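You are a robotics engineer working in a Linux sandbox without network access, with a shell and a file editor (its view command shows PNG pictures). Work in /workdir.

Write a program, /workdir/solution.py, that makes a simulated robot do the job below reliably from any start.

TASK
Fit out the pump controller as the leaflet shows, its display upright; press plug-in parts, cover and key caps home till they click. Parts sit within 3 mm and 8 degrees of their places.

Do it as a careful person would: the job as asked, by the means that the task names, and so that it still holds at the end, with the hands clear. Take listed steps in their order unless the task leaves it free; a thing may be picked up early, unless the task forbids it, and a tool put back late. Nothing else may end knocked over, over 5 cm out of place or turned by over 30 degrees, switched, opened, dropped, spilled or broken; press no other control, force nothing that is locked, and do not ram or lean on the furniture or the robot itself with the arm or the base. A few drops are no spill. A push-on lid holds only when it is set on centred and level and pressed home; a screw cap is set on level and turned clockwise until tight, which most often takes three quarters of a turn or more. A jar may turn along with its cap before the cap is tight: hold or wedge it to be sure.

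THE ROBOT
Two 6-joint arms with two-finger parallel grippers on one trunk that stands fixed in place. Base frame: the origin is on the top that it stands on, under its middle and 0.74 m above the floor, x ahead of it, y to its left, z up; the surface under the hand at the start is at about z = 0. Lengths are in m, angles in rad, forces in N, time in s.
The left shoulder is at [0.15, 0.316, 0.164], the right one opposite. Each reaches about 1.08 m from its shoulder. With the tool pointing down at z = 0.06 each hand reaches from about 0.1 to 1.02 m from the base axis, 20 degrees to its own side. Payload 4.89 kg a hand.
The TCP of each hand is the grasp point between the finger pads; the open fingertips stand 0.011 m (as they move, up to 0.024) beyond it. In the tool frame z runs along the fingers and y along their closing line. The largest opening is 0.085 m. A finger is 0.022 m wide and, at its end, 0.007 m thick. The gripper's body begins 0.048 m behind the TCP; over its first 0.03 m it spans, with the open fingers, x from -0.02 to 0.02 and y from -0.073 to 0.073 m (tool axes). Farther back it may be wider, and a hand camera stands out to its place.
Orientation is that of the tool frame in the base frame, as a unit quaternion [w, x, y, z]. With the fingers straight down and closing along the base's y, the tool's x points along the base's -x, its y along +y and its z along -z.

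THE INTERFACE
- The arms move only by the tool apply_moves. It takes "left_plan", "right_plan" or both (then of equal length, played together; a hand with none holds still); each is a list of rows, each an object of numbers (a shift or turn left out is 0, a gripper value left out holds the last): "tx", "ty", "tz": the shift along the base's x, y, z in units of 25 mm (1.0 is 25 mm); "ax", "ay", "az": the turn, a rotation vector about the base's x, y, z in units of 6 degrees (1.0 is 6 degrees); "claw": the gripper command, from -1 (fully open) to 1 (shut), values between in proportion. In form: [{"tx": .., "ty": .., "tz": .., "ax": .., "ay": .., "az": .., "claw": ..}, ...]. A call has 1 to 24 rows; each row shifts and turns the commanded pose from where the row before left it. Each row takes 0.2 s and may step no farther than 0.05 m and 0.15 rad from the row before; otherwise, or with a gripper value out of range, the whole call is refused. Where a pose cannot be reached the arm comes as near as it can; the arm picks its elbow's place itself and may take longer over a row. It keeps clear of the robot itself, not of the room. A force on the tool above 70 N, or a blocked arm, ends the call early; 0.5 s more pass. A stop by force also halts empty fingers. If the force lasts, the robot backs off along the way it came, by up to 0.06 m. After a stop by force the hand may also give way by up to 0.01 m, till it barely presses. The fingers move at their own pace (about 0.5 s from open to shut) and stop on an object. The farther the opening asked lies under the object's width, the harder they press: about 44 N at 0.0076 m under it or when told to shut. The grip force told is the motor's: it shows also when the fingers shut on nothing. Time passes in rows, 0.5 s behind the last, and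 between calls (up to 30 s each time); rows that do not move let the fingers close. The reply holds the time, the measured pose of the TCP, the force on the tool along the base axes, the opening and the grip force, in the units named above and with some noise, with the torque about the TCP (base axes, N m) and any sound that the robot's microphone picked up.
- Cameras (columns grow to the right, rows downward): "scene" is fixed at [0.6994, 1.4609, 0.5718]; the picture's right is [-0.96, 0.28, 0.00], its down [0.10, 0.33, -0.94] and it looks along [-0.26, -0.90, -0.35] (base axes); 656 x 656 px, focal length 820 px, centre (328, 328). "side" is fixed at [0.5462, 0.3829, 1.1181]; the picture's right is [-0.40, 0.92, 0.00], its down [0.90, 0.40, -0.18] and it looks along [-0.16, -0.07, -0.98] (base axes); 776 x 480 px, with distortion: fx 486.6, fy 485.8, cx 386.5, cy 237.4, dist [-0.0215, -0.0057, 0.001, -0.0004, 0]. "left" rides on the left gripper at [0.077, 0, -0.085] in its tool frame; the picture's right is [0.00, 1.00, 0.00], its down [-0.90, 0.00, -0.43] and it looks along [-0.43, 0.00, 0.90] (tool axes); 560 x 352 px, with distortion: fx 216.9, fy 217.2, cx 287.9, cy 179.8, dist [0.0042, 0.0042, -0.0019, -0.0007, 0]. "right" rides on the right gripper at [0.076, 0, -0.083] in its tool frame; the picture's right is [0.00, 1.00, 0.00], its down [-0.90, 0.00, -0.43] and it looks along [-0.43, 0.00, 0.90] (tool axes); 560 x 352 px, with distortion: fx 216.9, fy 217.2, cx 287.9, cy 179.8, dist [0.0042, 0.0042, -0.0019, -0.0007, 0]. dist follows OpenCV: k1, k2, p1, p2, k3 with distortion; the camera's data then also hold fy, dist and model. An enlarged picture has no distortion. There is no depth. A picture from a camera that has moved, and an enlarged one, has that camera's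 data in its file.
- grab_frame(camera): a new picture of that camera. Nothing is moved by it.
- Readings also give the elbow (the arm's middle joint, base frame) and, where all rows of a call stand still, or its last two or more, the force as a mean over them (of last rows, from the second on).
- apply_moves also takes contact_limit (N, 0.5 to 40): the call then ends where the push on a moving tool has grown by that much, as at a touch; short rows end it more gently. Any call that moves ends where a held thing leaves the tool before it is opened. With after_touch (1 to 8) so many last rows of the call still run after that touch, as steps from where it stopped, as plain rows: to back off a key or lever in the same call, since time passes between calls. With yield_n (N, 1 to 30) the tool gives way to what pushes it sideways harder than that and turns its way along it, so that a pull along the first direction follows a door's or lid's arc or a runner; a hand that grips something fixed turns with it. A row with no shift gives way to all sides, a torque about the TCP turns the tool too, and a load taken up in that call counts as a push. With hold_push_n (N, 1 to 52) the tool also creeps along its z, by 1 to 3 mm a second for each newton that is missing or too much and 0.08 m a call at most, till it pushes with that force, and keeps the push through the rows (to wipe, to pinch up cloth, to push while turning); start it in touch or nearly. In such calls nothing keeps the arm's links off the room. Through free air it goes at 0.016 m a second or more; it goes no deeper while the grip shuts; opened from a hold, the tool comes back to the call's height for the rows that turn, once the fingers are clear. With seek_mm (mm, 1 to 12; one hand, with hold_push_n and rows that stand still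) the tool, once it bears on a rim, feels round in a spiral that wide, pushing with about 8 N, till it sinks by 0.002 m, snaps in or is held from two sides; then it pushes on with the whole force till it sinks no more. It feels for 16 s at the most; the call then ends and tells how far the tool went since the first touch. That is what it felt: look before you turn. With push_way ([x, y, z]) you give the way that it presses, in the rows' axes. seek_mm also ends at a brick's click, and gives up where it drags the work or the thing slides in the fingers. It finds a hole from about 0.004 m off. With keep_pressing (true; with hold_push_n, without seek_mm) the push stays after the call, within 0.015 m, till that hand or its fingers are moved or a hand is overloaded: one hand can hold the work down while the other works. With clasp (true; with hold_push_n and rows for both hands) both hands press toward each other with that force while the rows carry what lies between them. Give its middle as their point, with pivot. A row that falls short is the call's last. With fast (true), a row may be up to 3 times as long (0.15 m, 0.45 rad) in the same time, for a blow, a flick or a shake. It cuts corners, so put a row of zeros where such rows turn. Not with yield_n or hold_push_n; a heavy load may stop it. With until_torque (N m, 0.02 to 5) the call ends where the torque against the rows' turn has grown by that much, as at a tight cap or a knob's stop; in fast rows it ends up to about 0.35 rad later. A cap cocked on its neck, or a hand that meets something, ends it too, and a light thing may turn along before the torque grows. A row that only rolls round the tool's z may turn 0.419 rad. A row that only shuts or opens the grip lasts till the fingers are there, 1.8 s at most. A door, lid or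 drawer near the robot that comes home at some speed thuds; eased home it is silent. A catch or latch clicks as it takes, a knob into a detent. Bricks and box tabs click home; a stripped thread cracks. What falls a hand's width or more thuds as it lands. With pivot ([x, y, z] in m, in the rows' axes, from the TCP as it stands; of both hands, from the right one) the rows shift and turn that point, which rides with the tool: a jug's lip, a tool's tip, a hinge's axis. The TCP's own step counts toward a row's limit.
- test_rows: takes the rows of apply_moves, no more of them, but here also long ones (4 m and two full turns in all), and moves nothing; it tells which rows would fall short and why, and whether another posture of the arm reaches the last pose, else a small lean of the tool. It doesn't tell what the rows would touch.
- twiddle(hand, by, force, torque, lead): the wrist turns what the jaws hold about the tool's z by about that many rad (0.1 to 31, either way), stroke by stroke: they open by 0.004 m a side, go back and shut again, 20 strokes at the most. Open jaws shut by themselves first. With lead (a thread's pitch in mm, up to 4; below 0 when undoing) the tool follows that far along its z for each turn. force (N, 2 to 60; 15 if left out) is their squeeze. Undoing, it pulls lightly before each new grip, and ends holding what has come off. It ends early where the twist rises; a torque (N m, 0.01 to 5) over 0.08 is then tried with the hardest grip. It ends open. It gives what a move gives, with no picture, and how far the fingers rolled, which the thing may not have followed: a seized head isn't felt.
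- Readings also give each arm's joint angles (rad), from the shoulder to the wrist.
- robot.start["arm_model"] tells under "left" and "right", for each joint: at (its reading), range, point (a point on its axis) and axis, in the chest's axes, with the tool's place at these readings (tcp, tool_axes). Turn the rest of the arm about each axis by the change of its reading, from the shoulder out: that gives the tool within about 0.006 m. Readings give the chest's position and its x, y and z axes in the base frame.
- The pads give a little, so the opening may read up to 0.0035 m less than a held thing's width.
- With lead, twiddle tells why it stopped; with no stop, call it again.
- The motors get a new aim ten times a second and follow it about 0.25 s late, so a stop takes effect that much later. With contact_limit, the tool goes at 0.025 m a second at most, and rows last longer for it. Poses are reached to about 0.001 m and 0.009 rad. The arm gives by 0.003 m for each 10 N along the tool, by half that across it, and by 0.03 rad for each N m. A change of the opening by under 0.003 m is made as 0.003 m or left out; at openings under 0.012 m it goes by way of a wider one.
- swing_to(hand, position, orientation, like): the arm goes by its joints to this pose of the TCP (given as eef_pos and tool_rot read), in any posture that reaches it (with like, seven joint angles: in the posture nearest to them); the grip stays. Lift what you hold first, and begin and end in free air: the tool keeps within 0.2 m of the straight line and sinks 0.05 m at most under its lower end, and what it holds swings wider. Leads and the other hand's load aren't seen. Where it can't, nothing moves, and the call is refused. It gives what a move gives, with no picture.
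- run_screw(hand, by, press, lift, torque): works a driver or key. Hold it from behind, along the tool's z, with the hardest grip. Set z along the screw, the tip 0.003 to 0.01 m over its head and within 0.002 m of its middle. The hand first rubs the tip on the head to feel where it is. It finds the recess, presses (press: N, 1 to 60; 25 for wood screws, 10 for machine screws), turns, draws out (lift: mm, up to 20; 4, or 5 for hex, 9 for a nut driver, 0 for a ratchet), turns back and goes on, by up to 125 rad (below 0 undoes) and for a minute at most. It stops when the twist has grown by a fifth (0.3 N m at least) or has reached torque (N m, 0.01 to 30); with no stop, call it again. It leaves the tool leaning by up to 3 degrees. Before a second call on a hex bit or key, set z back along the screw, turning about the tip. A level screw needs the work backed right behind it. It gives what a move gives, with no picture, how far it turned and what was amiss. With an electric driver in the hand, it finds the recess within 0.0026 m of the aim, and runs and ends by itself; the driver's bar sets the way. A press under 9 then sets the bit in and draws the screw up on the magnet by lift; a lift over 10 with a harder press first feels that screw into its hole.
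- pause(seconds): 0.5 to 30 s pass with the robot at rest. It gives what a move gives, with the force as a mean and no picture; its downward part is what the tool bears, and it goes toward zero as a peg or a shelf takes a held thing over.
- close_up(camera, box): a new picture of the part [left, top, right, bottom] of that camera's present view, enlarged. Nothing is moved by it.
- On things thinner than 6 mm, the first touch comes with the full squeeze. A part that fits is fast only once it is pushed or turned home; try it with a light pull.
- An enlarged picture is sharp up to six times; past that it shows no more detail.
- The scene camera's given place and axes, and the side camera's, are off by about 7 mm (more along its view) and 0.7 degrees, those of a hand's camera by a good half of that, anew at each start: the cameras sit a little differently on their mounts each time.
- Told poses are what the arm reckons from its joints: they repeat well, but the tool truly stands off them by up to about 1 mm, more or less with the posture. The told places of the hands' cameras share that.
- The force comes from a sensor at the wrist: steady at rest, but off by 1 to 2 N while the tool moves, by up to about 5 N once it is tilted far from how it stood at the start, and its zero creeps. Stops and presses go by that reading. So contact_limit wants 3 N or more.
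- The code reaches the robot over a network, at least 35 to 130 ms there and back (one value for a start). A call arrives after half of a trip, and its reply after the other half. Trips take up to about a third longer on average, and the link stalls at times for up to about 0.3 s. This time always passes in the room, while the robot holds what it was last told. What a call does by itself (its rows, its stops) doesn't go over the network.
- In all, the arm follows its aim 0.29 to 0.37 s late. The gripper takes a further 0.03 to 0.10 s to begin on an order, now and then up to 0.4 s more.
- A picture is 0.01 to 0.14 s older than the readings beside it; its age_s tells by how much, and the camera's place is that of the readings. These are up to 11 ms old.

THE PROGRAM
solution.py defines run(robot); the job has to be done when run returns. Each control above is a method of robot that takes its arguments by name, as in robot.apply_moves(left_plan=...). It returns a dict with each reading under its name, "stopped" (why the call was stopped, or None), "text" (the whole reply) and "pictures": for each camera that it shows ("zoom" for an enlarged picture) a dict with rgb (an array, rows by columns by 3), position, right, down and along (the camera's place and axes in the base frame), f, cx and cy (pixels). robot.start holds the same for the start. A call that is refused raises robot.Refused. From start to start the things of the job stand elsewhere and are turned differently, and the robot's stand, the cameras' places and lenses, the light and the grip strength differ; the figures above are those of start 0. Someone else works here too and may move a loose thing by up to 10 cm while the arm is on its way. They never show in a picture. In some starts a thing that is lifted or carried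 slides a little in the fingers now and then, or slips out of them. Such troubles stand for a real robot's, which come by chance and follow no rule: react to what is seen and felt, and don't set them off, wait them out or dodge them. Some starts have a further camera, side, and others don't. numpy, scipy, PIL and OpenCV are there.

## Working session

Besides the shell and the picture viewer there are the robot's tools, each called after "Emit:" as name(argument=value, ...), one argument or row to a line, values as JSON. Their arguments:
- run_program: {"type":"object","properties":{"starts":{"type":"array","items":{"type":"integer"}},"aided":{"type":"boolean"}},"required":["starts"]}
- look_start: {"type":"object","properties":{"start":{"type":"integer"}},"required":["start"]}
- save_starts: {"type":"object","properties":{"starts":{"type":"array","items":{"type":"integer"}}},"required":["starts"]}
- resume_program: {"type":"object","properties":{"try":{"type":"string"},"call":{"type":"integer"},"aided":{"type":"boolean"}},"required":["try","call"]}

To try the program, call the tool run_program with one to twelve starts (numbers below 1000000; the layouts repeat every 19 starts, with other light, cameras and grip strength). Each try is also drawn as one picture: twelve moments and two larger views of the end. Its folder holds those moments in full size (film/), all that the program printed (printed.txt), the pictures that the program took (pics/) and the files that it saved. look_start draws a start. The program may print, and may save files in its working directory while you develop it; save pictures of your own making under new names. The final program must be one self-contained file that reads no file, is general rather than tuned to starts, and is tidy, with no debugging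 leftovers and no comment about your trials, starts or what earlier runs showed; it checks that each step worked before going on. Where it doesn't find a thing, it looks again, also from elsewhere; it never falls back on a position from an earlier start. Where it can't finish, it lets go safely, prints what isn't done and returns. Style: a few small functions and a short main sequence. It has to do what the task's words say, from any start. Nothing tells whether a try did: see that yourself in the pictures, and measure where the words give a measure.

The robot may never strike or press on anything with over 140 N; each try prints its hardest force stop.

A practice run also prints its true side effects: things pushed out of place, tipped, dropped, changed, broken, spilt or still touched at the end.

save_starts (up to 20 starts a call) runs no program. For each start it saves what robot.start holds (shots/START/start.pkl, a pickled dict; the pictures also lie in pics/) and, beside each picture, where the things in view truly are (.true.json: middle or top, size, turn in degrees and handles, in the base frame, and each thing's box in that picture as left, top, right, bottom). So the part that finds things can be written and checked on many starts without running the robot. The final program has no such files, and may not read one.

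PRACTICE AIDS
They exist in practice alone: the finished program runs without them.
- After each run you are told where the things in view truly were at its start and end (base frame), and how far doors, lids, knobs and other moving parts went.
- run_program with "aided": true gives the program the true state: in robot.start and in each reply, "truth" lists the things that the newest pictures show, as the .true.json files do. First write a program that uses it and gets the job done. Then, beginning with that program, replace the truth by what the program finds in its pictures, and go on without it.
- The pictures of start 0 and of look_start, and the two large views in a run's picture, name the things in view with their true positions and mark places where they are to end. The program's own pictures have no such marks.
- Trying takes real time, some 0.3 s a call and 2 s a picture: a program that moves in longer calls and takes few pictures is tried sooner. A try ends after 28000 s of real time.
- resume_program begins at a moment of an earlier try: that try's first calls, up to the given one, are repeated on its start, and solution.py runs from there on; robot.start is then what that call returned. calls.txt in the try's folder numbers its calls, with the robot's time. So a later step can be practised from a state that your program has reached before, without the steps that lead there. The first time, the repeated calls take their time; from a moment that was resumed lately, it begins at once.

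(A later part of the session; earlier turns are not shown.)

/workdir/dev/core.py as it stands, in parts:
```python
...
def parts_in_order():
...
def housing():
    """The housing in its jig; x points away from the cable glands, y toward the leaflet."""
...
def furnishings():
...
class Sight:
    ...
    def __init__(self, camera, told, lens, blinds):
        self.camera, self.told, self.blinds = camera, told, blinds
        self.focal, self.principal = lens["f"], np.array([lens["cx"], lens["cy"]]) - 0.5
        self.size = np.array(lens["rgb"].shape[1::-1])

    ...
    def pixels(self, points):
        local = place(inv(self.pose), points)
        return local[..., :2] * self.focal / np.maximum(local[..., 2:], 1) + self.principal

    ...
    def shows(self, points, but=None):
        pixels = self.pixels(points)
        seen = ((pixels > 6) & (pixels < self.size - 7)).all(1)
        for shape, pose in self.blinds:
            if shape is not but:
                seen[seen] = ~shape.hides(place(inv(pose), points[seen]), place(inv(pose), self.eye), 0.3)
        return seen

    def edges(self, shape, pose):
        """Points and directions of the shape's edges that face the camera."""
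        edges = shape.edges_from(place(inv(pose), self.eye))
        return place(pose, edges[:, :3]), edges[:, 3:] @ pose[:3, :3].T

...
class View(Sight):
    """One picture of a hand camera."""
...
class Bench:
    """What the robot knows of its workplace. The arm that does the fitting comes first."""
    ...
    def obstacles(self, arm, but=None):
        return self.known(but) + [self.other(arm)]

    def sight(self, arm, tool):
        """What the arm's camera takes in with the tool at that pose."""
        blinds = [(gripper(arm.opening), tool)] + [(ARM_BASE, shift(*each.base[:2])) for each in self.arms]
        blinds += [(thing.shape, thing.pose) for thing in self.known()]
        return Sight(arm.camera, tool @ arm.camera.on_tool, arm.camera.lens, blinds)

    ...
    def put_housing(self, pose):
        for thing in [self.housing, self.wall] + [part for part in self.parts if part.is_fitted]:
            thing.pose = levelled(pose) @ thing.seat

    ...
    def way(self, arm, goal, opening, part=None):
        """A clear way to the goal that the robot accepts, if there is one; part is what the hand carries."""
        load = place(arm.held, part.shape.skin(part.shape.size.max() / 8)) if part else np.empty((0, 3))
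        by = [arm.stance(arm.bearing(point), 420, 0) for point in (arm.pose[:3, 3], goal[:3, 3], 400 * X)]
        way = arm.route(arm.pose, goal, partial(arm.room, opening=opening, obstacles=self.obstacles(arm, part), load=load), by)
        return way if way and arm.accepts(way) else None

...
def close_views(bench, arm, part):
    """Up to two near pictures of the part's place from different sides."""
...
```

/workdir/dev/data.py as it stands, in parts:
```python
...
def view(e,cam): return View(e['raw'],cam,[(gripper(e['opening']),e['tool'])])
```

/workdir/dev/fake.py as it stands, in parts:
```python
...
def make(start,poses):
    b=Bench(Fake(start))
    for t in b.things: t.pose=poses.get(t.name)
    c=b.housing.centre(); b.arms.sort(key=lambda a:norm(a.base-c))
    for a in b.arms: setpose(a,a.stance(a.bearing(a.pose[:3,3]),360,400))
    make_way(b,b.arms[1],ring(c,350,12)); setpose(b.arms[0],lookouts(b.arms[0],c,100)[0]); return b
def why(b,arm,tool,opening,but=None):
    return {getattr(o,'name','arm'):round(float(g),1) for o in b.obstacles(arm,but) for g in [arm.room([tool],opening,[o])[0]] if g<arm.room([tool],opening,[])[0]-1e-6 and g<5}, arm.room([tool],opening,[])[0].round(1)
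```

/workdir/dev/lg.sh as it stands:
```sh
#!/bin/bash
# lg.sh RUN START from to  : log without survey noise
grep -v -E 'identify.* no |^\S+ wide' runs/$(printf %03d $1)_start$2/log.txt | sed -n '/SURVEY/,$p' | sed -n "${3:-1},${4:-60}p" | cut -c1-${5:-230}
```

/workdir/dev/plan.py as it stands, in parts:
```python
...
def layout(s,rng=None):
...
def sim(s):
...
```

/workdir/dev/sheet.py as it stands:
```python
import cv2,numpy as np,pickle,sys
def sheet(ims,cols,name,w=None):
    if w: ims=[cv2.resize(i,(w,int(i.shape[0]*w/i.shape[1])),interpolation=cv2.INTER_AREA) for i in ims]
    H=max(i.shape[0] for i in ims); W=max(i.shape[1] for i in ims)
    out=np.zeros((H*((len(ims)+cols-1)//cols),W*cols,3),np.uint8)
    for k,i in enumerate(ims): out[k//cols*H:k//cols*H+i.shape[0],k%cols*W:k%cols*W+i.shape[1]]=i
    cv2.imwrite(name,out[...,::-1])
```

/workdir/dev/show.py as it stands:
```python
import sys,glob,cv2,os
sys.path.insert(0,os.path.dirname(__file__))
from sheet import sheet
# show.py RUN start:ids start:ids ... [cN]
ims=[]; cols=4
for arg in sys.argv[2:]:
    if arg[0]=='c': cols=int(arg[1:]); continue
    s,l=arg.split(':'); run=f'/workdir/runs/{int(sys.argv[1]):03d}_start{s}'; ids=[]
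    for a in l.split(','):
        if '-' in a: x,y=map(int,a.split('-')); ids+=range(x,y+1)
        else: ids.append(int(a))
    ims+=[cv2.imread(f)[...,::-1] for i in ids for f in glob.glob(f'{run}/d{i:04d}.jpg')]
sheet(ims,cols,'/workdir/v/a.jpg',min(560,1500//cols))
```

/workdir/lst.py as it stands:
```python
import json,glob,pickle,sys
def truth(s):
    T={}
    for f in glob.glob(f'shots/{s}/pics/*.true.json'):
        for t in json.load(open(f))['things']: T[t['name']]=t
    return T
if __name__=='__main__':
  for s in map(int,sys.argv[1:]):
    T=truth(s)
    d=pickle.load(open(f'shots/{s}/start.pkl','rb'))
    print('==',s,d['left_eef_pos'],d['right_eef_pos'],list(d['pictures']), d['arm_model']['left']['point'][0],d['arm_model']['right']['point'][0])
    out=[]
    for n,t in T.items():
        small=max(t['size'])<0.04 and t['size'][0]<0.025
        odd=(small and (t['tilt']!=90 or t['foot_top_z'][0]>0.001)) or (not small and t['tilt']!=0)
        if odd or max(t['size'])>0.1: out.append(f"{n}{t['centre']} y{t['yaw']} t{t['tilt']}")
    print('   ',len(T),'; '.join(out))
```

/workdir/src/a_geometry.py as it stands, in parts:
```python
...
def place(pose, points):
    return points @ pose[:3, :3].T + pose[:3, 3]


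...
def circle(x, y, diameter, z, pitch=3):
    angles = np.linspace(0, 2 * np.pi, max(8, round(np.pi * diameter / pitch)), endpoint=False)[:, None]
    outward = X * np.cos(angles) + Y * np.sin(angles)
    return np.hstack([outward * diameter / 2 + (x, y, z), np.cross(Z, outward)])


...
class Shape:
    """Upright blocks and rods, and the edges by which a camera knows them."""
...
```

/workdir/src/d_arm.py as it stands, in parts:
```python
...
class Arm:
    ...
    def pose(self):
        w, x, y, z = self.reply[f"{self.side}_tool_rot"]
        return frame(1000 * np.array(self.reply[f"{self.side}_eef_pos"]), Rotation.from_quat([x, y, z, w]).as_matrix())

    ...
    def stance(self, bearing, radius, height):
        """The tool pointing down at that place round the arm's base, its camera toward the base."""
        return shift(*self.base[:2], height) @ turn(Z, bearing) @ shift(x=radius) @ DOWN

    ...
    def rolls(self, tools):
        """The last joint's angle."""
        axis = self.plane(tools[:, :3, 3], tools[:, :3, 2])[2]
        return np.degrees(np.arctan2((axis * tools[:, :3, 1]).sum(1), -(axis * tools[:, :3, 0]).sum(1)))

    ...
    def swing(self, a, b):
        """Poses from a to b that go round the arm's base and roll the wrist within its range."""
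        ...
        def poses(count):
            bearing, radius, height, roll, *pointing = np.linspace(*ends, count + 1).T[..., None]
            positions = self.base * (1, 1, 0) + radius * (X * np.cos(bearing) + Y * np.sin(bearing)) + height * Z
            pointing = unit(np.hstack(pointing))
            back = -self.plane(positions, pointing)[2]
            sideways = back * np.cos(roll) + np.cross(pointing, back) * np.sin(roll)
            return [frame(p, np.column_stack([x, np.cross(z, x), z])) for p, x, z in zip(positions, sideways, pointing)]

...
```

```bash
cd /workdir/dev && export OMP_NUM_THREADS=1; cat > p4.py <<'E'
from plan import *
s=int(sys.argv[1]); name=sys.argv[2]
b=make(s,layout(s)); b.put_housing(b.housing.pose); arm=b.arms[0]
for part in b.parts:
    if part.name==name: break
    part.is_fitted=True
b.put_housing(b.housing.pose)
Bench.look=lambda b,a,*k:b.sight(a,a.pose)
t=time.time(); print(len(close_views(b,arm,part)),time.time()-t); print(arm.pose,arm.rolls(arm.pose[None]),why(b,arm,arm.pose,85))
room=partial(arm.room,opening=85,obstacles=b.obstacles(arm))
home=arm.stance(-30,420,200)
for p in arm.swing(arm.pose,home): print(p[:3,3],arm.rolls(p[None]),why(b,arm,p,85))
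print(b.way(arm,home,85) is not None)
E
timeout 100 python3 p4.py 0 'yellow key cap' | sed 's/np.float64//g'; timeout 20 python3 -X faulthandler -c "
import faulthandler; faulthandler.dump_traceback_later(15)
from plan import *
P=layout(9); print({k:v[:3,3] for k,v in P.items()},flush=True); sim(9)" 2>&1 | cut -c1-900
```

```text
2 2.7868621349334717
[[  1.   -0.2   0.  222.2]
 [ -0.2  -1.   -0.  -72.1]
 [  0.    0.   -1.   86. ]
 [  0.    0.    0.    1. ]] [137.4] ({}, (63.2))
[236.9 -62.3  91.2] [132.] ({}, (63.3))
[251.1 -52.   96.4] [126.6] ({}, (63.0))
[264.8 -41.3 101.5] [121.2] ({}, (63.1))
[278.  -30.3 106.7] [115.8] ({}, (63.2))
[290.7 -18.9 111.9] [110.4] ({}, (63.0))
[302.9  -7.1 117.1] [105.] ({}, (63.1))
[314.6   5.  122.3] [99.6] ({}, (63.0))
[325.8  17.4 127.5] [94.2] ({}, (63.1))
[336.4  30.  132.6] [88.8] ({}, (63.0))
[346.4  43.  137.8] [83.4] ({}, (63.1))
[355.9  56.1 143. ] [78.] ({}, (63.3))
[364.9  69.5 148.2] [72.6] ({}, (63.0))
[373.3  83.  153.4] [67.2] ({}, (63.1))
[381.1  96.8 158.5] [61.8] ({}, (63.5))
[388.4 110.6 163.7] [56.4] ({}, (63.0))
[395.1 124.6 168.9] [51.] ({}, (63.0))
[401.3 138.7 174.1] [45.6] ({}, (63.4))
[406.9 152.9 179.3] [40.2] ({}, (63.2))
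[411.9 167.1 184.5] [34.8] ({}, (63.0))
[416.4 181.4 189.6] [29.4] ({}, (63.2))
[420.3 195.7 194.8] [24.] ({}, (63.1))
[423.6 210.  200. ] [18.6] ({}, (63.0))
True
{'housing': array([406.7, 229.7,   0. ]), 'black holder': array([566. , 388.9,   0. ]), 'grey holder': array([211.8,  91.9,   0. ]), 'leaflet': array([608.5, 179.9,   0. ]), 'grey plug': array([646.2, 491. ,   7. ]), 'orange plug': array([549.1, 159.2,   7. ]), 'green plug': array([344.6, 383.6,   7. ]), 'blue relay': array([479.3, 447.7,   6.5]), 'flow module': array([505.7, 573.4,   6. ]), 'black relay': array([406.3, 401.8,   7. ]), 'yellow fuse': array([612.7, 170.7,   6. ]), 'red fuse': array([709. , 481.4,   6. ]), 'capacitor': array([113., 253.,   0.]), 'display': array([122., 169.,   0.]), 'cover': array([ 393., -126.,    0.]), 'black key cap': array([152.8, -94.5,   6. ]), 'white key cap': array([267.1, 190.4,   6. ]), 'yellow key cap': array([328.3, 298.8,   6. ]), 'red key cap': array([578.2, 243. ,   6. ])}
Timeout (0:00:15)!
Thread 0x00007f6c2d52a780 (most recent call first):
  File "/workdir/dev/core.py", line 128 in beyond_box
  File "/workdir/dev/core.py", line 143 in distance
  File "/workdir/dev/core.py", line 203 in distance
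  File "/workdir/dev/core.py", line 694 in room
  File "/workdir/dev/core.py", line 1062 in hand_room
  File "/workdir/dev/core.py", line 1067 in can_take
  File "/workdir/dev/core.py", line 1095 in seating_plan
  File "/workdir/dev/plan.py", line 38 in sim
  File "<string>", line 4 in <module>
```

Emit:
run_program(
  starts=[0,3],
)

```text
start 0: the program ran to its end; ended at 1409 s after 1005 calls; force stops 0; side effects: none; picture: runs/014_start0/film.png
truly, at the start (base frame, m): white capacitor middle [0.253, 0.381, 0.028], turned -47.0 degrees; green terminal plug middle [0.769, 0.397, 0.007], turned 135.0 degrees; orange terminal plug middle [0.466, 0.133, 0.007], turned 178.0 degrees; grey terminal plug middle [0.435, 0.084, 0.007], turned -76.0 degrees; black relay middle [0.521, 0.174, 0.007], turned -114.0 degrees; purple flow module middle [0.264, 0.261, 0.006], turned -29.0 degrees; blue relay middle [0.342, 0.036, 0.007], turned 111.0 degrees; red fuse middle [0.299, 0.34, 0.006], turned 97.0 degrees; yellow fuse middle [0.524, 0.54, 0.006], turned -71.0 degrees; display module middle [0.179, 0.245, 0.017], turned 109.0 degrees; controller cover middle [0.413, -0.12, 0.027], turned -37.0 degrees; red key cap middle [0.061, 0.172, 0.006], turned 121.0 degrees; yellow key cap middle [0.118, -0.066, 0.006], turned -21.0 degrees; white key cap middle [0.321, 0.259, 0.006], turned 138.0 degrees; black key cap middle [0.346, 0.095, 0.006], turned 175.0 degrees; controller housing middle [0.412, 0.235, 0.03], turned -135.0 degrees
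truly, at the end (base frame, m): white capacitor middle [0.407, 0.231, 0.048], turned 58.0 degrees; green terminal plug middle [0.478, 0.255, 0.036], turned -135.0 degrees; orange terminal plug middle [0.455, 0.279, 0.036], turned -135.0 degrees; grey terminal plug middle [0.433, 0.3, 0.036], turned 45.0 degrees; black relay middle [0.453, 0.233, 0.038], turned -135.0 degrees; purple flow module middle [0.432, 0.255, 0.035], turned -135.0 degrees; blue relay middle [0.409, 0.277, 0.035], turned -135.0 degrees; red fuse middle [0.434, 0.203, 0.034], turned 45.0 degrees; yellow fuse middle [0.381, 0.26, 0.034], turned -135.0 degrees; display module middle [0.179, 0.245, 0.017], turned 109.0 degrees; controller cover middle [0.413, -0.12, 0.027], turned -37.0 degrees; red key cap middle [0.061, 0.172, 0.006], turned 121.0 degrees; yellow key cap middle [0.118, -0.066, 0.006], turned -21.0 degrees; white key cap middle [0.321, 0.259, 0.006], turned 138.0 degrees; black key cap middle [0.346, 0.095, 0.006], turned 175.0 degrees; controller housing middle [0.412, 0.236, 0.03], turned -135.0 degrees
grey plug: it did not come down on the mat
green plug: it cannot be taken from above
blue relay: stopped in row 11 (left hand): the held thing left the tool; the commanded pose is now the measured one
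blue relay: it has slid in the fingers
capacitor: the arm fell short
capacitor: the arm fell short
capacitor: the arm fell short
capacitor: the arm fell short
capacitor: the arm fell short
capacitor: the arm fell short
capacitor: the arm fell short
capacitor: the arm fell short
Stopped: the capacitor could not be fitted. Not done: capacitor, display, cover, black key cap, white key cap, yellow key cap, red key cap.
end 1408.6 1005 97

start 3: the program ran to its end; ended at 880 s after 659 calls; force stops 0; side effects: none; picture: runs/014_start3/film.png
truly, at the start (base frame, m): white capacitor middle [0.055, 0.152, 0.028], turned -162.0 degrees; green terminal plug middle [0.423, 0.458, 0.007], turned -74.0 degrees; orange terminal plug middle [0.457, 0.129, 0.007], turned 134.0 degrees; grey terminal plug middle [0.699, 0.314, 0.007], turned -75.0 degrees; black relay middle [0.284, 0.357, 0.007], turned 158.0 degrees; purple flow module middle [0.582, 0.244, 0.006], turned -144.0 degrees; blue relay middle [0.648, 0.276, 0.007], turned -175.0 degrees; red fuse middle [0.501, 0.105, 0.006], turned -141.0 degrees; yellow fuse middle [0.66, 0.493, 0.006], turned 175.0 degrees; display module middle [0.165, 0.136, 0.018], turned -39.0 degrees; controller cover middle [0.394, -0.127, 0.027], turned 19.0 degrees; red key cap middle [0.244, -0.084, 0.006], turned 89.0 degrees; yellow key cap middle [0.359, 0.298, 0.006], turned 142.0 degrees; white key cap middle [0.266, -0.036, 0.006], turned 71.0 degrees; black key cap middle [0.295, 0.284, 0.006], turned -97.0 degrees; black parts holder middle [0.566, 0.389, 0.007], turned -135.0 degrees
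truly, at the end (base frame, m): white capacitor middle [0.492, 0.131, 0.028], turned -132.0 degrees; green terminal plug middle [0.478, 0.254, 0.036], turned -135.0 degrees; orange terminal plug middle [0.455, 0.278, 0.036], turned -135.0 degrees; grey terminal plug middle [0.433, 0.3, 0.036], turned -135.0 degrees; black relay middle [0.453, 0.232, 0.038], turned -135.0 degrees; purple flow module middle [0.431, 0.254, 0.035], turned -135.0 degrees; blue relay middle [0.409, 0.276, 0.035], turned -135.0 degrees; red fuse middle [0.434, 0.202, 0.033], turned -135.0 degrees; yellow fuse middle [0.38, 0.259, 0.033], turned -135.0 degrees; display module middle [0.165, 0.136, 0.018], turned -39.0 degrees; controller cover middle [0.394, -0.127, 0.027], turned 19.0 degrees; red key cap middle [0.244, -0.084, 0.006], turned 89.0 degrees; yellow key cap middle [0.359, 0.298, 0.006], turned 142.0 degrees; white key cap middle [0.266, -0.036, 0.006], turned 71.0 degrees; black key cap middle [0.295, 0.284, 0.006], turned -97.0 degrees; controller housing middle [0.412, 0.235, 0.03], turned -135.0 degrees
capacitor: the arm fell short
capacitor: it did not come down on the mat
capacitor: it did not come down on the mat
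capacitor: it did not come down on the mat
capacitor: it did not come down on the mat
capacitor: it did not come down on the mat
capacitor: it did not come down on the mat
capacitor: it did not come down on the mat
Stopped: it did not come down on the mat. Not done: capacitor, display, cover, black key cap, white key cap, yellow key cap, red key cap.
end 879.5 659 46
```

```bash
cd /workdir && dev/lg.sh 14 0 1 62 220
```

```text
[95|81] SURVEY missing []
[103|87] locate grey plug left True ['#33', '#34'] [0.96, 0.96] (438.5,70.7,7.0) +x off=0.0 yaw=103.5 moved [-0.6, -0.0, 0.0] [-0.0, -0.0, -0.8]
[103|87] seating_plan grey plug left False 0.0s
[116|97] take grey plug left #35 a=0.99 seen [-0.2, -0.1, -0.0] [0.0, -0.0, -0.2] width 14.1/14/26 tool (435.9,81.5,53.6) -z off=10.3 yaw=103.2 held [0.0, 0.0, 0.7] [0.1, -0.3, -0.2]
[118|100] hold True #36 a=0.98 slid [-1.2, 0.6, 0.9] [0.1, 1.7, 0.5] w=14.1
[124|103]   send {'contact_limit': 3} stopped:  the force on the tool changed by as much as  heard: None F [0.1, -0.2, 1.2] part in housing (88.0,145.5,6.1) +x off=0.2 yaw=-75.3 []
[127|105] put grey plug (447.6,65.5,6.1) +x off=0.2 yaw=149.7
[127|105] seating_plan grey plug left False 0.0s
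[137|115] take grey plug left #37 a=0.98 seen [1.5, -0.3, 0.0] [0.0, 0.0, 0.3] width 14.1/14/26 tool (427.6,77.4,52.4) -z off=35.2 yaw=150.1 held [1.1, -0.0, -0.2] [0.1, 0.1, 0.1]
[144|119] hold True #38 a=1.00 slid [-3.3, -0.7, 2.5] [-0.2, -0.7, -0.0] w=14.1
[151|122] MISHAP in put_down it did not come down on the mat
[152|124] hold True #39 a=1.00 slid [-0.2, 0.0, -0.1] [0.0, 0.2, 0.0] w=14.1
[155|127] hold True #40 a=0.98 slid [0.3, -0.0, 0.2] [0.0, -0.6, 0.0] w=14.1
[162|130]   send {'contact_limit': 3} stopped:  the force on the tool changed by as much as  heard: None F [1.4, 2.1, -3.6] part in housing (92.2,130.2,-4.8) +z off=0.2 yaw=-15.2 []
[164|132] put grey plug (433.9,73.3,-4.8) +z off=0.2 yaw=-150.2
[174|140] locate grey plug left True ['#41', '#42'] [0.92, 1.0] (432.4,72.6,0.0) +z off=0.0 yaw=30.2 moved [-1.4, -0.6, 4.8] [-0.2, -0.3, -179.6]
[184|150] take grey plug left #43 a=0.96 seen [0.1, -0.1, -0.0] [-0.0, 0.0, 0.5] width 14.1/14/26 tool (432.5,72.7,64.9) -z off=0.2 yaw=120.6 held [-0.1, -0.0, 0.4] [0.1, -0.2, -0.1]
[192|154] hold True #44 a=0.96 slid [-2.1, -0.8, 0.4] [-0.6, 1.0, -0.2] w=14.1
[192|155] housing #45 [-0.2, -0.1, 0.0] [0.0, 0.0, 0.0]
[197|158]   send {'contact_limit': 5} stopped: the force on the tool changed by as much as w heard: None F [-0.2, 0.7, 0.5] part in housing (-68.2,-30.9,28.3) +z off=0.4 yaw=0.1 []
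[201|159]   send {'hold_push_n': 30, 'seek_mm': 3} stopped:  it sank and bears again, or is held from two heard: snap F [0.3, 0.8, 1.4] part in housing (-68.0,-31.0,20.3) +z off=0.2 yaw=0.1 [[-0.0002, 0.0004, -0.0077]]
[203|162] housing #46 [0.4, -0.3, 0.0] [0.0, 0.0, -0.0]
[203|163] proud #47 -0.5320749977273316 a=1.00 
[203|163] DONE grey plug cpu 21
[210|169] locate orange plug left True ['#48', '#49'] [0.89, 0.99] (451.8,133.7,7.0) +x off=0.0 yaw=-2.1 moved [-0.6, -0.3, 0.0] [-0.0, 0.0, 0.7]
[210|169] seating_plan orange plug left False 0.0s
[227|180] take orange plug left #50 a=1.00 seen [-0.0, -0.0, -0.0] [-0.0, -0.0, -0.3] width 18.6/19/31 tool (463.0,132.7,53.1) -z off=10.1 yaw=-2.0 held [-0.1, -0.1, 0.4] [-0.4, -0.3, 0.3]
[234|184] hold True #51 a=1.00 slid [-1.4, 0.8, 2.2] [0.2, -0.1, 0.2] w=18.6
[240|187]   send {'contact_limit': 3} stopped:  the force on the tool changed by as much as  heard: None F [-0.8, -0.6, 1.3] part in housing (22.8,135.6,4.5) +x off=0.1 yaw=-45.1 []
[242|189] put orange plug (486.8,118.1,4.5) +x off=0.1 yaw=179.9
[242|189] seating_plan orange plug left False 0.0s
[242|189] carrying_plan orange plug left False 2.4s
[299|219] mount right [2.5, -1.4, -11.9] [-0.1, 0.0, -0.4] housing (405.7,229.8,0.0) +z off=0.0 yaw=-135.1 [0.97, 0.96, 0.99, 0.98, 0.99, 0.99, 0.99, 0.95]
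[306|225] locate orange plug right True ['#53', '#54'] [0.97, 1.0] (485.1,117.7,7.0) +x off=0.0 yaw=-179.6 moved [-1.7, -0.5, 2.5] [-0.1, -0.0, 0.5]
[318|235] take orange plug right #55 a=0.93 seen [-1.0, 0.4, -0.1] [0.0, -0.0, 0.1] width 18.6/19/31 tool (458.8,117.4,52.3) -z off=34.7 yaw=-179.7 held [0.1, 0.1, -0.4] [-0.2, -0.2, -0.2]
[325|238] hold True #56 a=1.00 slid [-1.8, 0.3, 0.4] [0.2, 0.5, 0.2] w=18.6
[330|241]   send {'contact_limit': 3} stopped: : the force on the tool changed by as much as heard: None F [-1.5, 4.1, 4.6] part in housing (155.0,155.4,-0.0) +z off=0.4 yaw=-105.0 []
[333|243] put orange plug (405.7,10.3,-0.0) +z off=0.4 yaw=119.9
[352|252] locate orange plug left True ['#57', '#58'] [1.0, 0.98] (406.4,10.3,0.0) +z off=0.0 yaw=119.2 moved [0.6, -0.0, 0.0] [-0.1, -0.4, -0.7]
[362|262] take orange plug left #59 a=1.00 seen [-0.1, 0.4, -0.0] [0.0, -0.0, 0.7] width 14.1/14/26 tool (406.6,10.8,64.8) -z off=0.4 yaw=-149.8 held [0.2, 0.0, 0.0] [-0.1, -0.4, 0.3]
[367|265] hold True #60 a=1.00 slid [-1.3, -0.6, 0.8] [-0.5, 1.5, -0.2] w=14.1
[367|266] housing #61 [1.0, 0.4, 0.0] [0.0, 0.0, 0.1]
[372|269]   send {'contact_limit': 5} stopped: the force on the tool changed by as much as w heard: None F [-0.6, -0.2, 0.3] part in housing (-68.2,-0.1,27.8) +z off=0.3 yaw=-0.1 []
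[376|270]   send {'hold_push_n': 30, 'seek_mm': 3} stopped:  it sank and bears again, or is held from two heard: snap F [0.6, -0.8, 1.3] part in housing (-68.3,-0.6,19.5) +z off=1.0 yaw=-0.1 [[-0.0008, 0.0009, -0.0076]]
[379|273] housing #62 [0.3, 0.4, 0.0] [0.0, 0.0, -0.0]
[379|274] proud #63 -0.5171333126493458 a=1.00 
[379|274] DONE orange plug cpu 33
[387|280] locate green plug left True ['#64', '#65'] [0.88, 0.98] (759.2,407.3,7.0) +x off=0.0 yaw=-45.5 moved [-1.7, -1.4, 0.0] [-0.0, 0.0, -0.1]
[387|280] seating_plan green plug left False 0.0s
[399|290] take green plug left #66 a=1.00 seen [-0.3, 0.5, -0.0] [-0.0, -0.0, 0.0] width 23.9/24/36 tool (767.7,400.2,52.8) -z off=9.8 yaw=-45.2 held [-0.0, -0.1, -0.5] [-0.4, 0.2, 0.2]
[405|293] hold True #67 a=0.99 slid [-0.3, 1.0, 1.2] [0.4, 0.4, 0.1] w=23.9
[411|296]   send {'contact_limit': 3} stopped:  the force on the tool changed by as much as  heard: None F [-0.3, -0.3, 0.6] part in housing (23.0,136.1,5.6) +x off=0.1 yaw=-44.6 []
[414|298] put green plug (486.9,117.9,5.6) +x off=0.1 yaw=-179.6
[414|298] seating_plan green plug left False 0.0s
[423|308] take green plug left #68 a=1.00 seen [-0.4, -0.2, -0.0] [-0.0, 0.0, 0.4] width 23.9/24/36 tool (475.4,117.2,52.1) -z off=10.4 yaw=-179.2 held [-0.6, 0.0, 0.6] [0.3, -0.4, 0.0]
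[425|311] hold True #69 a=1.00 slid [-0.1, 0.7, 0.3] [0.2, 0.4, 0.3] w=23.9
[431|314]   send {'contact_limit': 3} stopped:  the force on the tool changed by as much as  heard: None F [0.0, -0.5, 0.7] part in housing (22.9,135.8,5.4) +x off=0.2 yaw=-45.1 []
[434|316] put green plug (486.8,118.2,5.4) +x off=0.2 yaw=179.9
[434|316] seating_plan green plug left False 0.0s
[443|326] take green plug left #70 a=1.00 seen [-0.3, 0.2, -0.0] [0.0, 0.0, 0.4] width 23.9/24/36 tool (475.2,118.6,51.0) -z off=9.9 yaw=-179.8 held [-0.1, 0.0, -0.1] [0.2, 0.1, -0.0]
[445|329] hold True #71 a=1.00 slid [0.0, 0.8, 0.1] [0.2, 0.7, 0.5] w=23.9
[451|332]   send {'contact_limit': 3} stopped:  the force on the tool changed by as much as  heard: None F [-0.2, -0.4, 0.8] part in housing (23.5,136.2,5.3) +x off=0.2 yaw=-45.1 []
```

View /workdir/runs/014_start0/film.png

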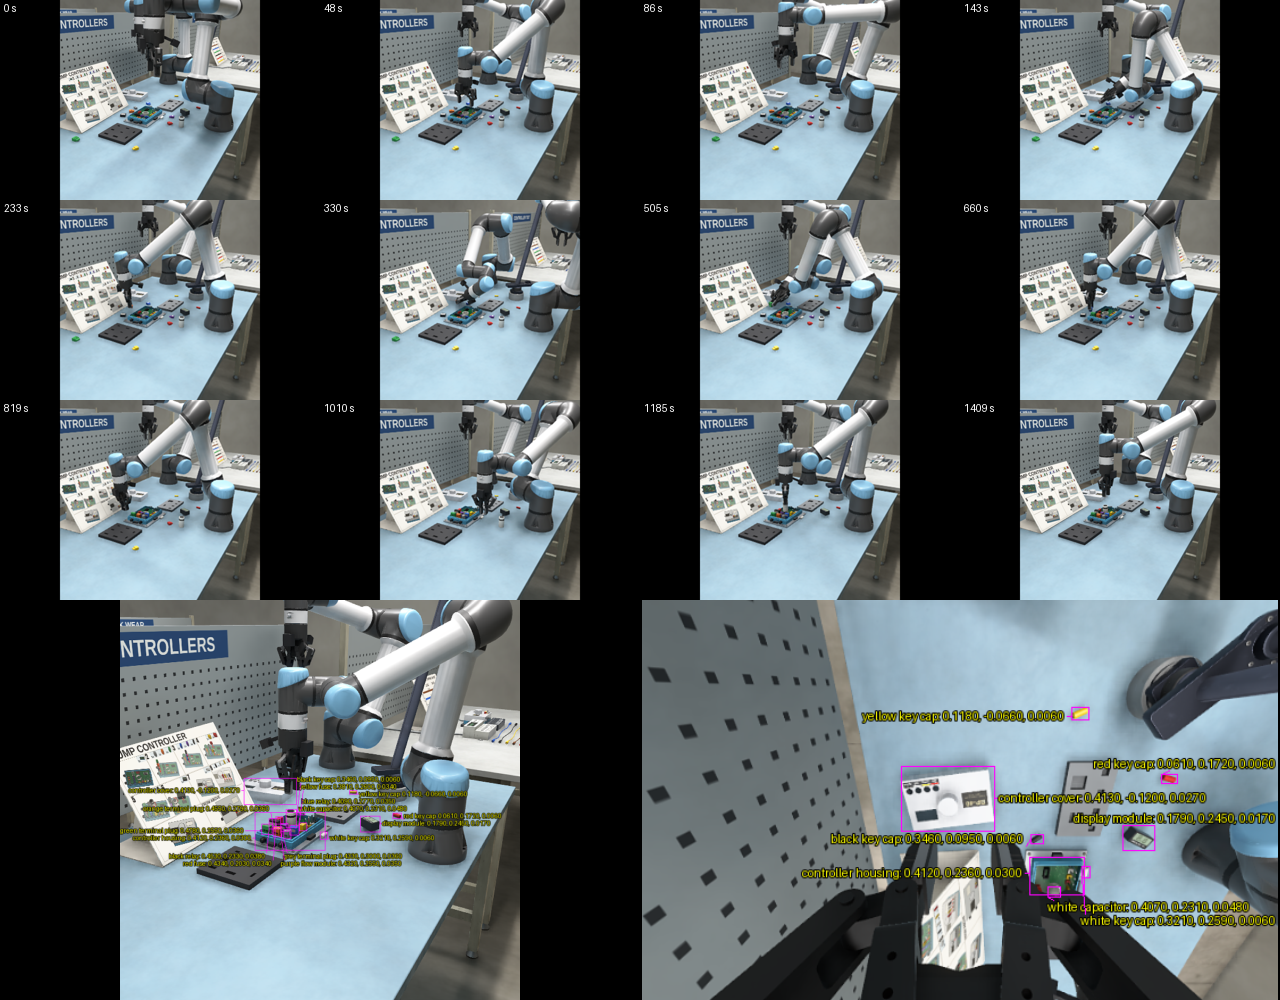

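```bash
cd /workdir && python3 dev/show.py 14 0:35-44,47,51 c4; grep -A14 'DONE red fuse' runs/014_start0/log.txt | cut -c1-220; echo; grep -E 'hold|put|proud' runs/014_start3/log.txt | grep -v send| cut -c1-120 | head -48; grep -A16 'DONE red fuse' runs/014_start3/log.txt | cut -c1-220
```

```text
[1002|737] DONE red fuse cpu 68
[1010|743] locate capacitor left True ['#145', '#146'] [0.95, 0.93] (252.7,381.7,0.0) +z off=0.0 yaw=148.3 moved [-0.3, -0.2, -0.0] [-0.0, 0.0, -31.4]
[1010|743] seating_plan capacitor left False 5.4s
[1028|753] take capacitor left #147 a=0.95 seen [0.0, 0.0, 0.0] [0.0, -0.0, -0.0] width 27.7/28/40 tool (256.0,379.9,70.9) -z off=10.1 yaw=148.3 held [0.5, -0.0, 0.2] [0.1, -0.1, -0.0]
[1031|756] hold True #148 a=0.89 slid [-0.1, 0.0, -0.0] [0.0, 0.2, 0.0] w=27.7
[1037|759]   send {'contact_limit': 3} stopped:  the force on the tool changed by as much as  heard: None F [-0.1, -1.4, 0.1] part in housing (-176.9,-176.3,0.4) +z off=0.4 yaw=-15.3 []
[1039|761] put capacitor (406.9,480.4,0.4) +z off=0.4 yaw=-150.2
[1049|771] take capacitor left #149 a=0.96 seen [0.2, 0.8, 0.0] [0.0, -0.0, 0.0] width 27.7/28/40 tool (406.4,481.7,87.2) -z off=0.3 yaw=-150.5 held [-0.1, -0.0, 0.7] [0.1, -0.1, -0.3]
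[1054|774] hold True #150 a=0.98 slid [-0.5, -0.4, -0.4] [-0.3, -0.2, -0.0] w=27.7
[1054|775] housing #151 [0.0, 0.1, 0.0] [0.0, 0.0, -0.0]
[1058|778]   send {'contact_limit': 5} stopped: the force on the tool changed by as much as w heard: None F [-0.1, -1.1, -1.3] part in housing (-0.3,-0.3,30.2) +z off=0.3 yaw=90.1 []
[1068|779]   send {'hold_push_n': 30, 'seek_mm': 3} stopped:  it sank and bears again, or is held from two heard: None F [0.4, -0.5, 0.5] part in housing (0.9,1.0,21.0) +z off=2.3 yaw=90.7 [[-0.0005, -0.0036, 0.0004]]
[1071|780]   send {'hold_push_n': 45} stopped: None heard: None F [-7.9, 3.0, 42.7] part in housing (-0.1,1.1,18.8) +z off=2.1 yaw=90.6 []
[1071|781] hold True #152 a=0.79 slid [-0.2, -0.0, -0.2] [-0.0, 1.6, 0.0] w=27.7
[1084|792] locate capacitor left True ['#153', '#154'] [0.93, 0.96] (407.1,230.2,20.4) +z off=0.4 yaw=59.8 moved [-1.2, 0.5, 1.4] [-1.8, -0.3, 104.1]

[59|47] identify #9 no [('black holder', 0.4)] (516.0,339.9,-0.0) +z off=0.0 yaw=44.0 0.3s
[59|48] identify #10 OK [('grey holder', 0.96)] (228.9,101.2,-0.0) +z off=0.0 yaw=-122.4 0.2s
[64|52] identify #12 OK [('black holder', 1.0)] (566.4,390.1,0.1) +z off=0.1 yaw=-134.9 0.3s
[167|148] hold True #65 a=0.98 slid [-3.9, 0.5, 3.2] [0.2, -0.2, -0.2] w=14.0
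[176|153] put grey plug (557.5,176.0,-4.0) +z off=0.1 yaw=59.7
[195|167] hold True #67 a=0.98 slid [-2.0, -0.4, -0.8] [-0.2, 2.4, -0.2] w=14.0
[209|176] proud #70 -0.29159829190174946 a=1.00 
[236|196] hold True #74 a=1.00 slid [-0.0, 0.7, 1.4] [0.3, -0.2, 0.0] w=18.9
[244|201] put orange plug (448.1,65.1,5.6) +x off=0.2 yaw=150.1
[259|214] hold True #76 a=1.00 slid [-0.4, 0.8, -1.1] [0.3, -0.3, -0.0] w=18.9
[267|219] put orange plug (435.2,73.0,-2.0) +z off=0.2 yaw=29.9
[288|233] hold True #78 a=0.97 slid [-1.9, -0.1, -0.4] [0.1, 1.2, 0.0] w=14.0
[303|242] proud #81 None a=0.38 
[330|261] hold True #85 a=0.96 slid [-0.1, 0.0, -0.1] [0.0, 0.4, 0.0] w=24.1
[337|266] put green plug (407.7,450.3,1.6) +z off=0.2 yaw=30.3
[357|280] hold True #87 a=0.93 slid [-0.3, -0.0, -0.1] [0.0, 0.8, -0.0] w=14.0
[368|289] proud #90 -0.9153947628413839 a=1.00 
[389|308] hold True #94 a=1.00 slid [-0.5, 0.6, 0.6] [0.2, -2.0, -0.5] w=21.3
[398|313] put blue relay (546.1,168.3,5.5) +x off=0.3 yaw=29.9
[420|328] hold True #96 a=1.00 slid [-0.8, 0.6, -0.3] [0.3, 0.1, 0.4] w=20.6
[428|333] put blue relay (519.8,164.6,-1.1) +z off=0.1 yaw=30.0
[448|347] hold True #98 a=0.90 slid [-2.1, 0.1, -0.2] [-0.0, -1.6, 0.0] w=12.9
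[462|356] proud #101 0.2340709925765907 a=0.98 
[492|377] hold True #105 a=0.98 slid [-3.1, 0.6, 3.0] [0.3, -0.5, 0.0] w=16.1
[501|382] put flow module (557.6,175.3,-3.7) +z off=0.3 yaw=60.3
[520|396] hold True #107 a=1.00 slid [-1.7, -0.2, -1.1] [0.1, 1.9, -0.1] w=11.9
[532|405] proud #110 -0.5062011663791388 a=1.00 
[558|424] hold True #114 a=0.99 slid [-0.5, 0.3, -0.5] [0.0, -4.7, -0.0] w=28.7
[567|429] put black relay (407.2,450.2,0.9) +z off=0.1 yaw=-120.2
[582|442] hold True #116 a=0.86 slid [-0.1, -0.0, -0.1] [0.0, 0.7, -0.0] w=14.0
[599|451] proud #119 0.5689870100020897 a=0.76 
[629|471] hold True #123 a=1.00 slid [-2.1, 0.6, 1.7] [0.5, 0.3, 0.2] w=17.8
[637|476] put yellow fuse (407.0,451.3,-1.3) +z off=0.3 yaw=29.8
[653|489] hold True #125 a=1.00 slid [-1.4, -0.8, 0.2] [-0.8, -0.9, -0.1] w=11.9
[664|498] proud #128 -0.9616167787137577 a=0.96 
[684|517] hold True #132 a=1.00 slid [-1.2, 0.5, 1.4] [0.1, 0.3, 0.1] w=22.0
[693|522] put red fuse (501.8,124.4,4.6) +x off=0.3 yaw=149.9
[708|535] hold True #134 a=1.00 slid [-0.5, 0.0, -0.3] [0.0, 0.5, 0.0] w=22.0
[716|540] put red fuse (506.9,146.9,-1.1) +z off=0.3 yaw=30.2
[732|553] hold True #136 a=1.00 slid [-1.3, -0.8, 0.6] [-0.8, -0.6, -0.1] w=11.9
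[744|562] proud #139 -0.6308776573523964 a=0.98 
[771|582] hold True #143 a=0.97 slid [-0.7, -0.2, -0.5] [-0.2, 0.1, -0.0] w=27.6
[788|589] hold False #145 a=0.41 slid [0.0, 0.0, 0.0] [0.0, 0.0, 0.0] w=27.6
[791|592] hold False #146 a=0.40 slid [0.0, 0.0, 0.0] [0.0, 0.0, 0.0] w=27.6
[799|596] hold False #147 a=0.37 slid [0.0, 0.0, 0.0] [0.0, 0.0, 0.0] w=27.6
[806|599] MISHAP in put_down it did not come down on the mat
[807|601] hold False #148 a=0.37 slid [0.0, 0.0, 0.0] [0.0, 0.0, 0.0] w=27.6
[809|604] hold False #149 a=0.36 slid [0.0, 0.0, 0.0] [0.0, 0.0, 0.0] w=27.6
[744|562] DONE red fuse cpu 40
[752|568] locate capacitor left True ['#140', '#141'] [0.98, 0.86] (55.5,152.0,0.0) +z off=0.0 yaw=-59.8 moved [-0.2, -0.4, -0.0] [0.1, 0.0, -165.1]
[763|578] take capacitor left #142 a=0.93 seen [-0.3, 0.3, 0.0] [0.0, -0.0, 0.0] width 27.6/28/40 tool (55.2,151.7,87.1) -z off=0.2 yaw=120.2 held [0.2, -0.1, -0.0] [0.2, -0.1, -0.1]
[771|582] hold True #143 a=0.97 slid [-0.7, -0.2, -0.5] [-0.2, 0.1, -0.0] w=27.6
[771|583] housing #144 [0.4, -0.2, 0.0] [0.0, 0.0, -0.0]
[786|587]   send {'hold_push_n': 30, 'seek_mm': 3} stopped:  it sank and bears again, or is held from two heard: None F [-0.2, 0.3, 1.2] part in housing (0.1,0.3,20.5) +z off=1.9 yaw=-88.7 [[-0.0013, -0.0017, -0.0001]]
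[788|588]   send {'hold_push_n': 45} stopped: None heard: None F [-3.6, -2.8, 35.8] part in housing (-0.6,2.2,8.9) +z off=1.7 yaw=-88.7 []
[788|589] hold False #145 a=0.41 slid [0.0, 0.0, 0.0] [0.0, 0.0, 0.0] w=27.6
[791|592] hold False #146 a=0.40 slid [0.0, 0.0, 0.0] [0.0, 0.0, 0.0] w=27.6
[799|596] hold False #147 a=0.37 slid [0.0, 0.0, 0.0] [0.0, 0.0, 0.0] w=27.6
[806|599] MISHAP in put_down it did not come down on the mat
[807|601] hold False #148 a=0.37 slid [0.0, 0.0, 0.0] [0.0, 0.0, 0.0] w=27.6
[809|604] hold False #149 a=0.36 slid [0.0, 0.0, 0.0] [0.0, 0.0, 0.0] w=27.6
[815|607] MISHAP in put_down it did not come down on the mat
[816|609] hold False #150 a=0.37 slid [0.0, 0.0, 0.0] [0.0, 0.0, 0.0] w=27.6
[818|612] hold False #151 a=0.34 slid [0.0, 0.0, 0.0] [0.0, 0.0, 0.0] w=27.6
[825|615] MISHAP in put_down it did not come down on the mat
```

View /workdir/v/a.jpg

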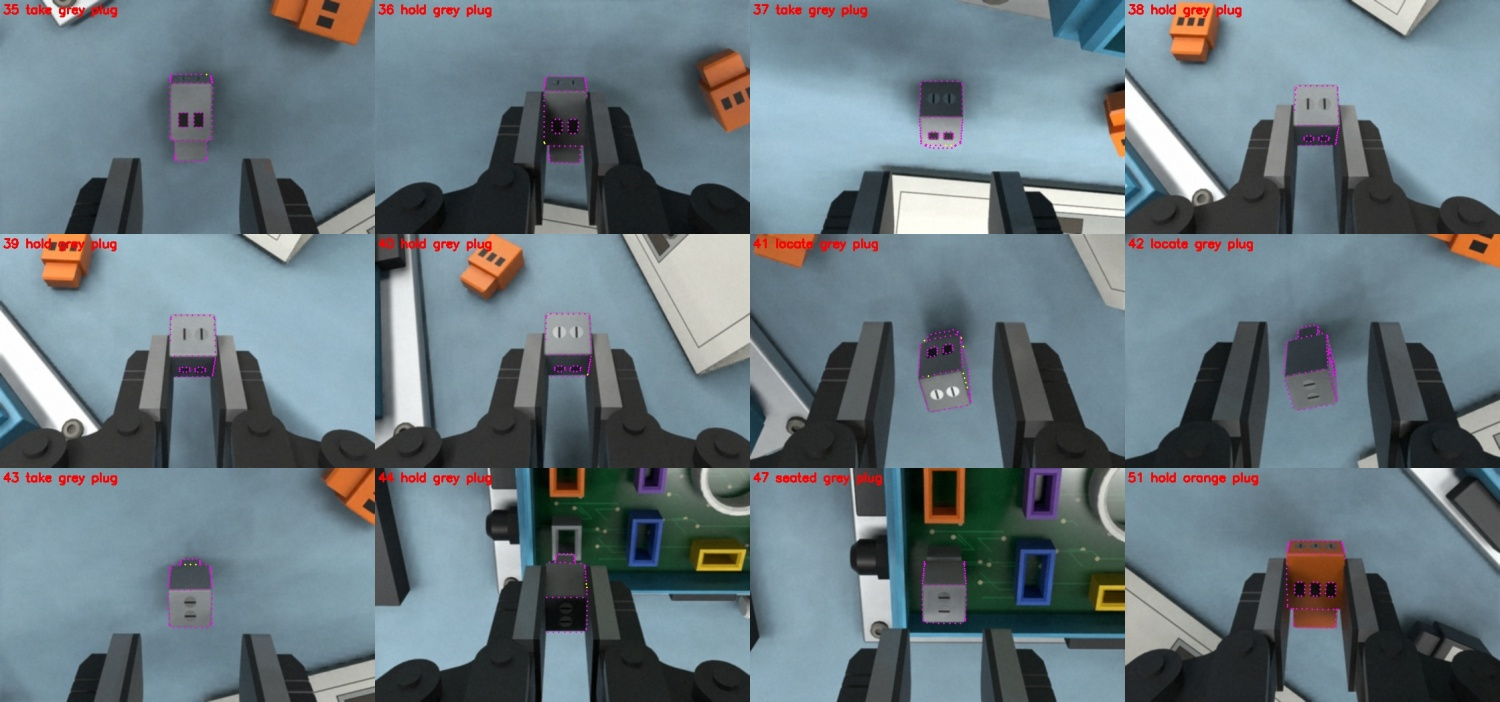

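```bash
cd /workdir/dev && cat > rep.py <<'E'
# replay of dumped views
from fake import *
import glob
from sheet import sheet
class Cam: pass
def load(run,start,n):
    D=pickle.load(open(glob.glob(f'runs/{run:03d}_start{start}/v{n:04d}_*.pkl')[0],'rb')); return build(D)
def build(D):
    things={t.name:t for t in [housing(),*furnishings(),*parts_in_order()]}; V=[]
    for d in D['views']:
        v=View.__new__(View); v.camera=Cam(); v.camera.mount=d['mount']; v.camera.mat=d['mat']; v.told=d['told']; v.focal=d['focal']; v.principal=d['principal']; v.grain=d['grain']
        v.rgb=cv2.imdecode(d['rgb'],1).astype(np.float32); v.size=np.array(v.rgb.shape[1::-1])
        v.blinds=[(things[n].shape if n else Shape([[*r[:6],r[6]] for r in t]),p) for t,p,n in d['blinds']]; V.append(v)
    D['views']=V; D['part']=things[D['name']]; return D
def zoom(view,shape,poses,k=3,half=85,gain=1.0,text=''):
    c=view.pixels(place(poses[0],shape.middle)); x0,y0=np.clip((c-half).astype(int),0,view.size-2*half)
    im=cv2.resize((255*np.clip(view.rgb[y0:y0+2*half,x0:x0+2*half]/255*gain,0,1)**0.7).astype(np.uint8),None,fx=k,fy=k,interpolation=cv2.INTER_CUBIC)
    for pose,col in zip(poses,[(255,0,255),(0,255,0),(255,255,0)]):
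        pts=view.edges(shape,pose)[0]; pts=pts[view.shows(pts,shape)]
        for u,v in (view.pixels(pts)-[x0,y0]+.5)*k-.5: cv2.circle(im,(int(round(u)),int(round(v))),1,col,-1)
    cv2.putText(im,text,(4,20),0,0.6,(255,0,0),2); return im
E
python3 - <<'E'
from rep import *
ims=[]
for s,n in [(0,38),(0,44),(0,51),(3,65),(3,78),(3,107)]:
    D=load(14,s,n); ims.append(zoom(D['views'][0],D['part'].shape,[D['tool']@D['held'],D['tool']@D['now']],text=f'{s}:{n}'))
sheet(ims,3,'/workdir/v/a.jpg',510)
E
```

```text
(no output)
```

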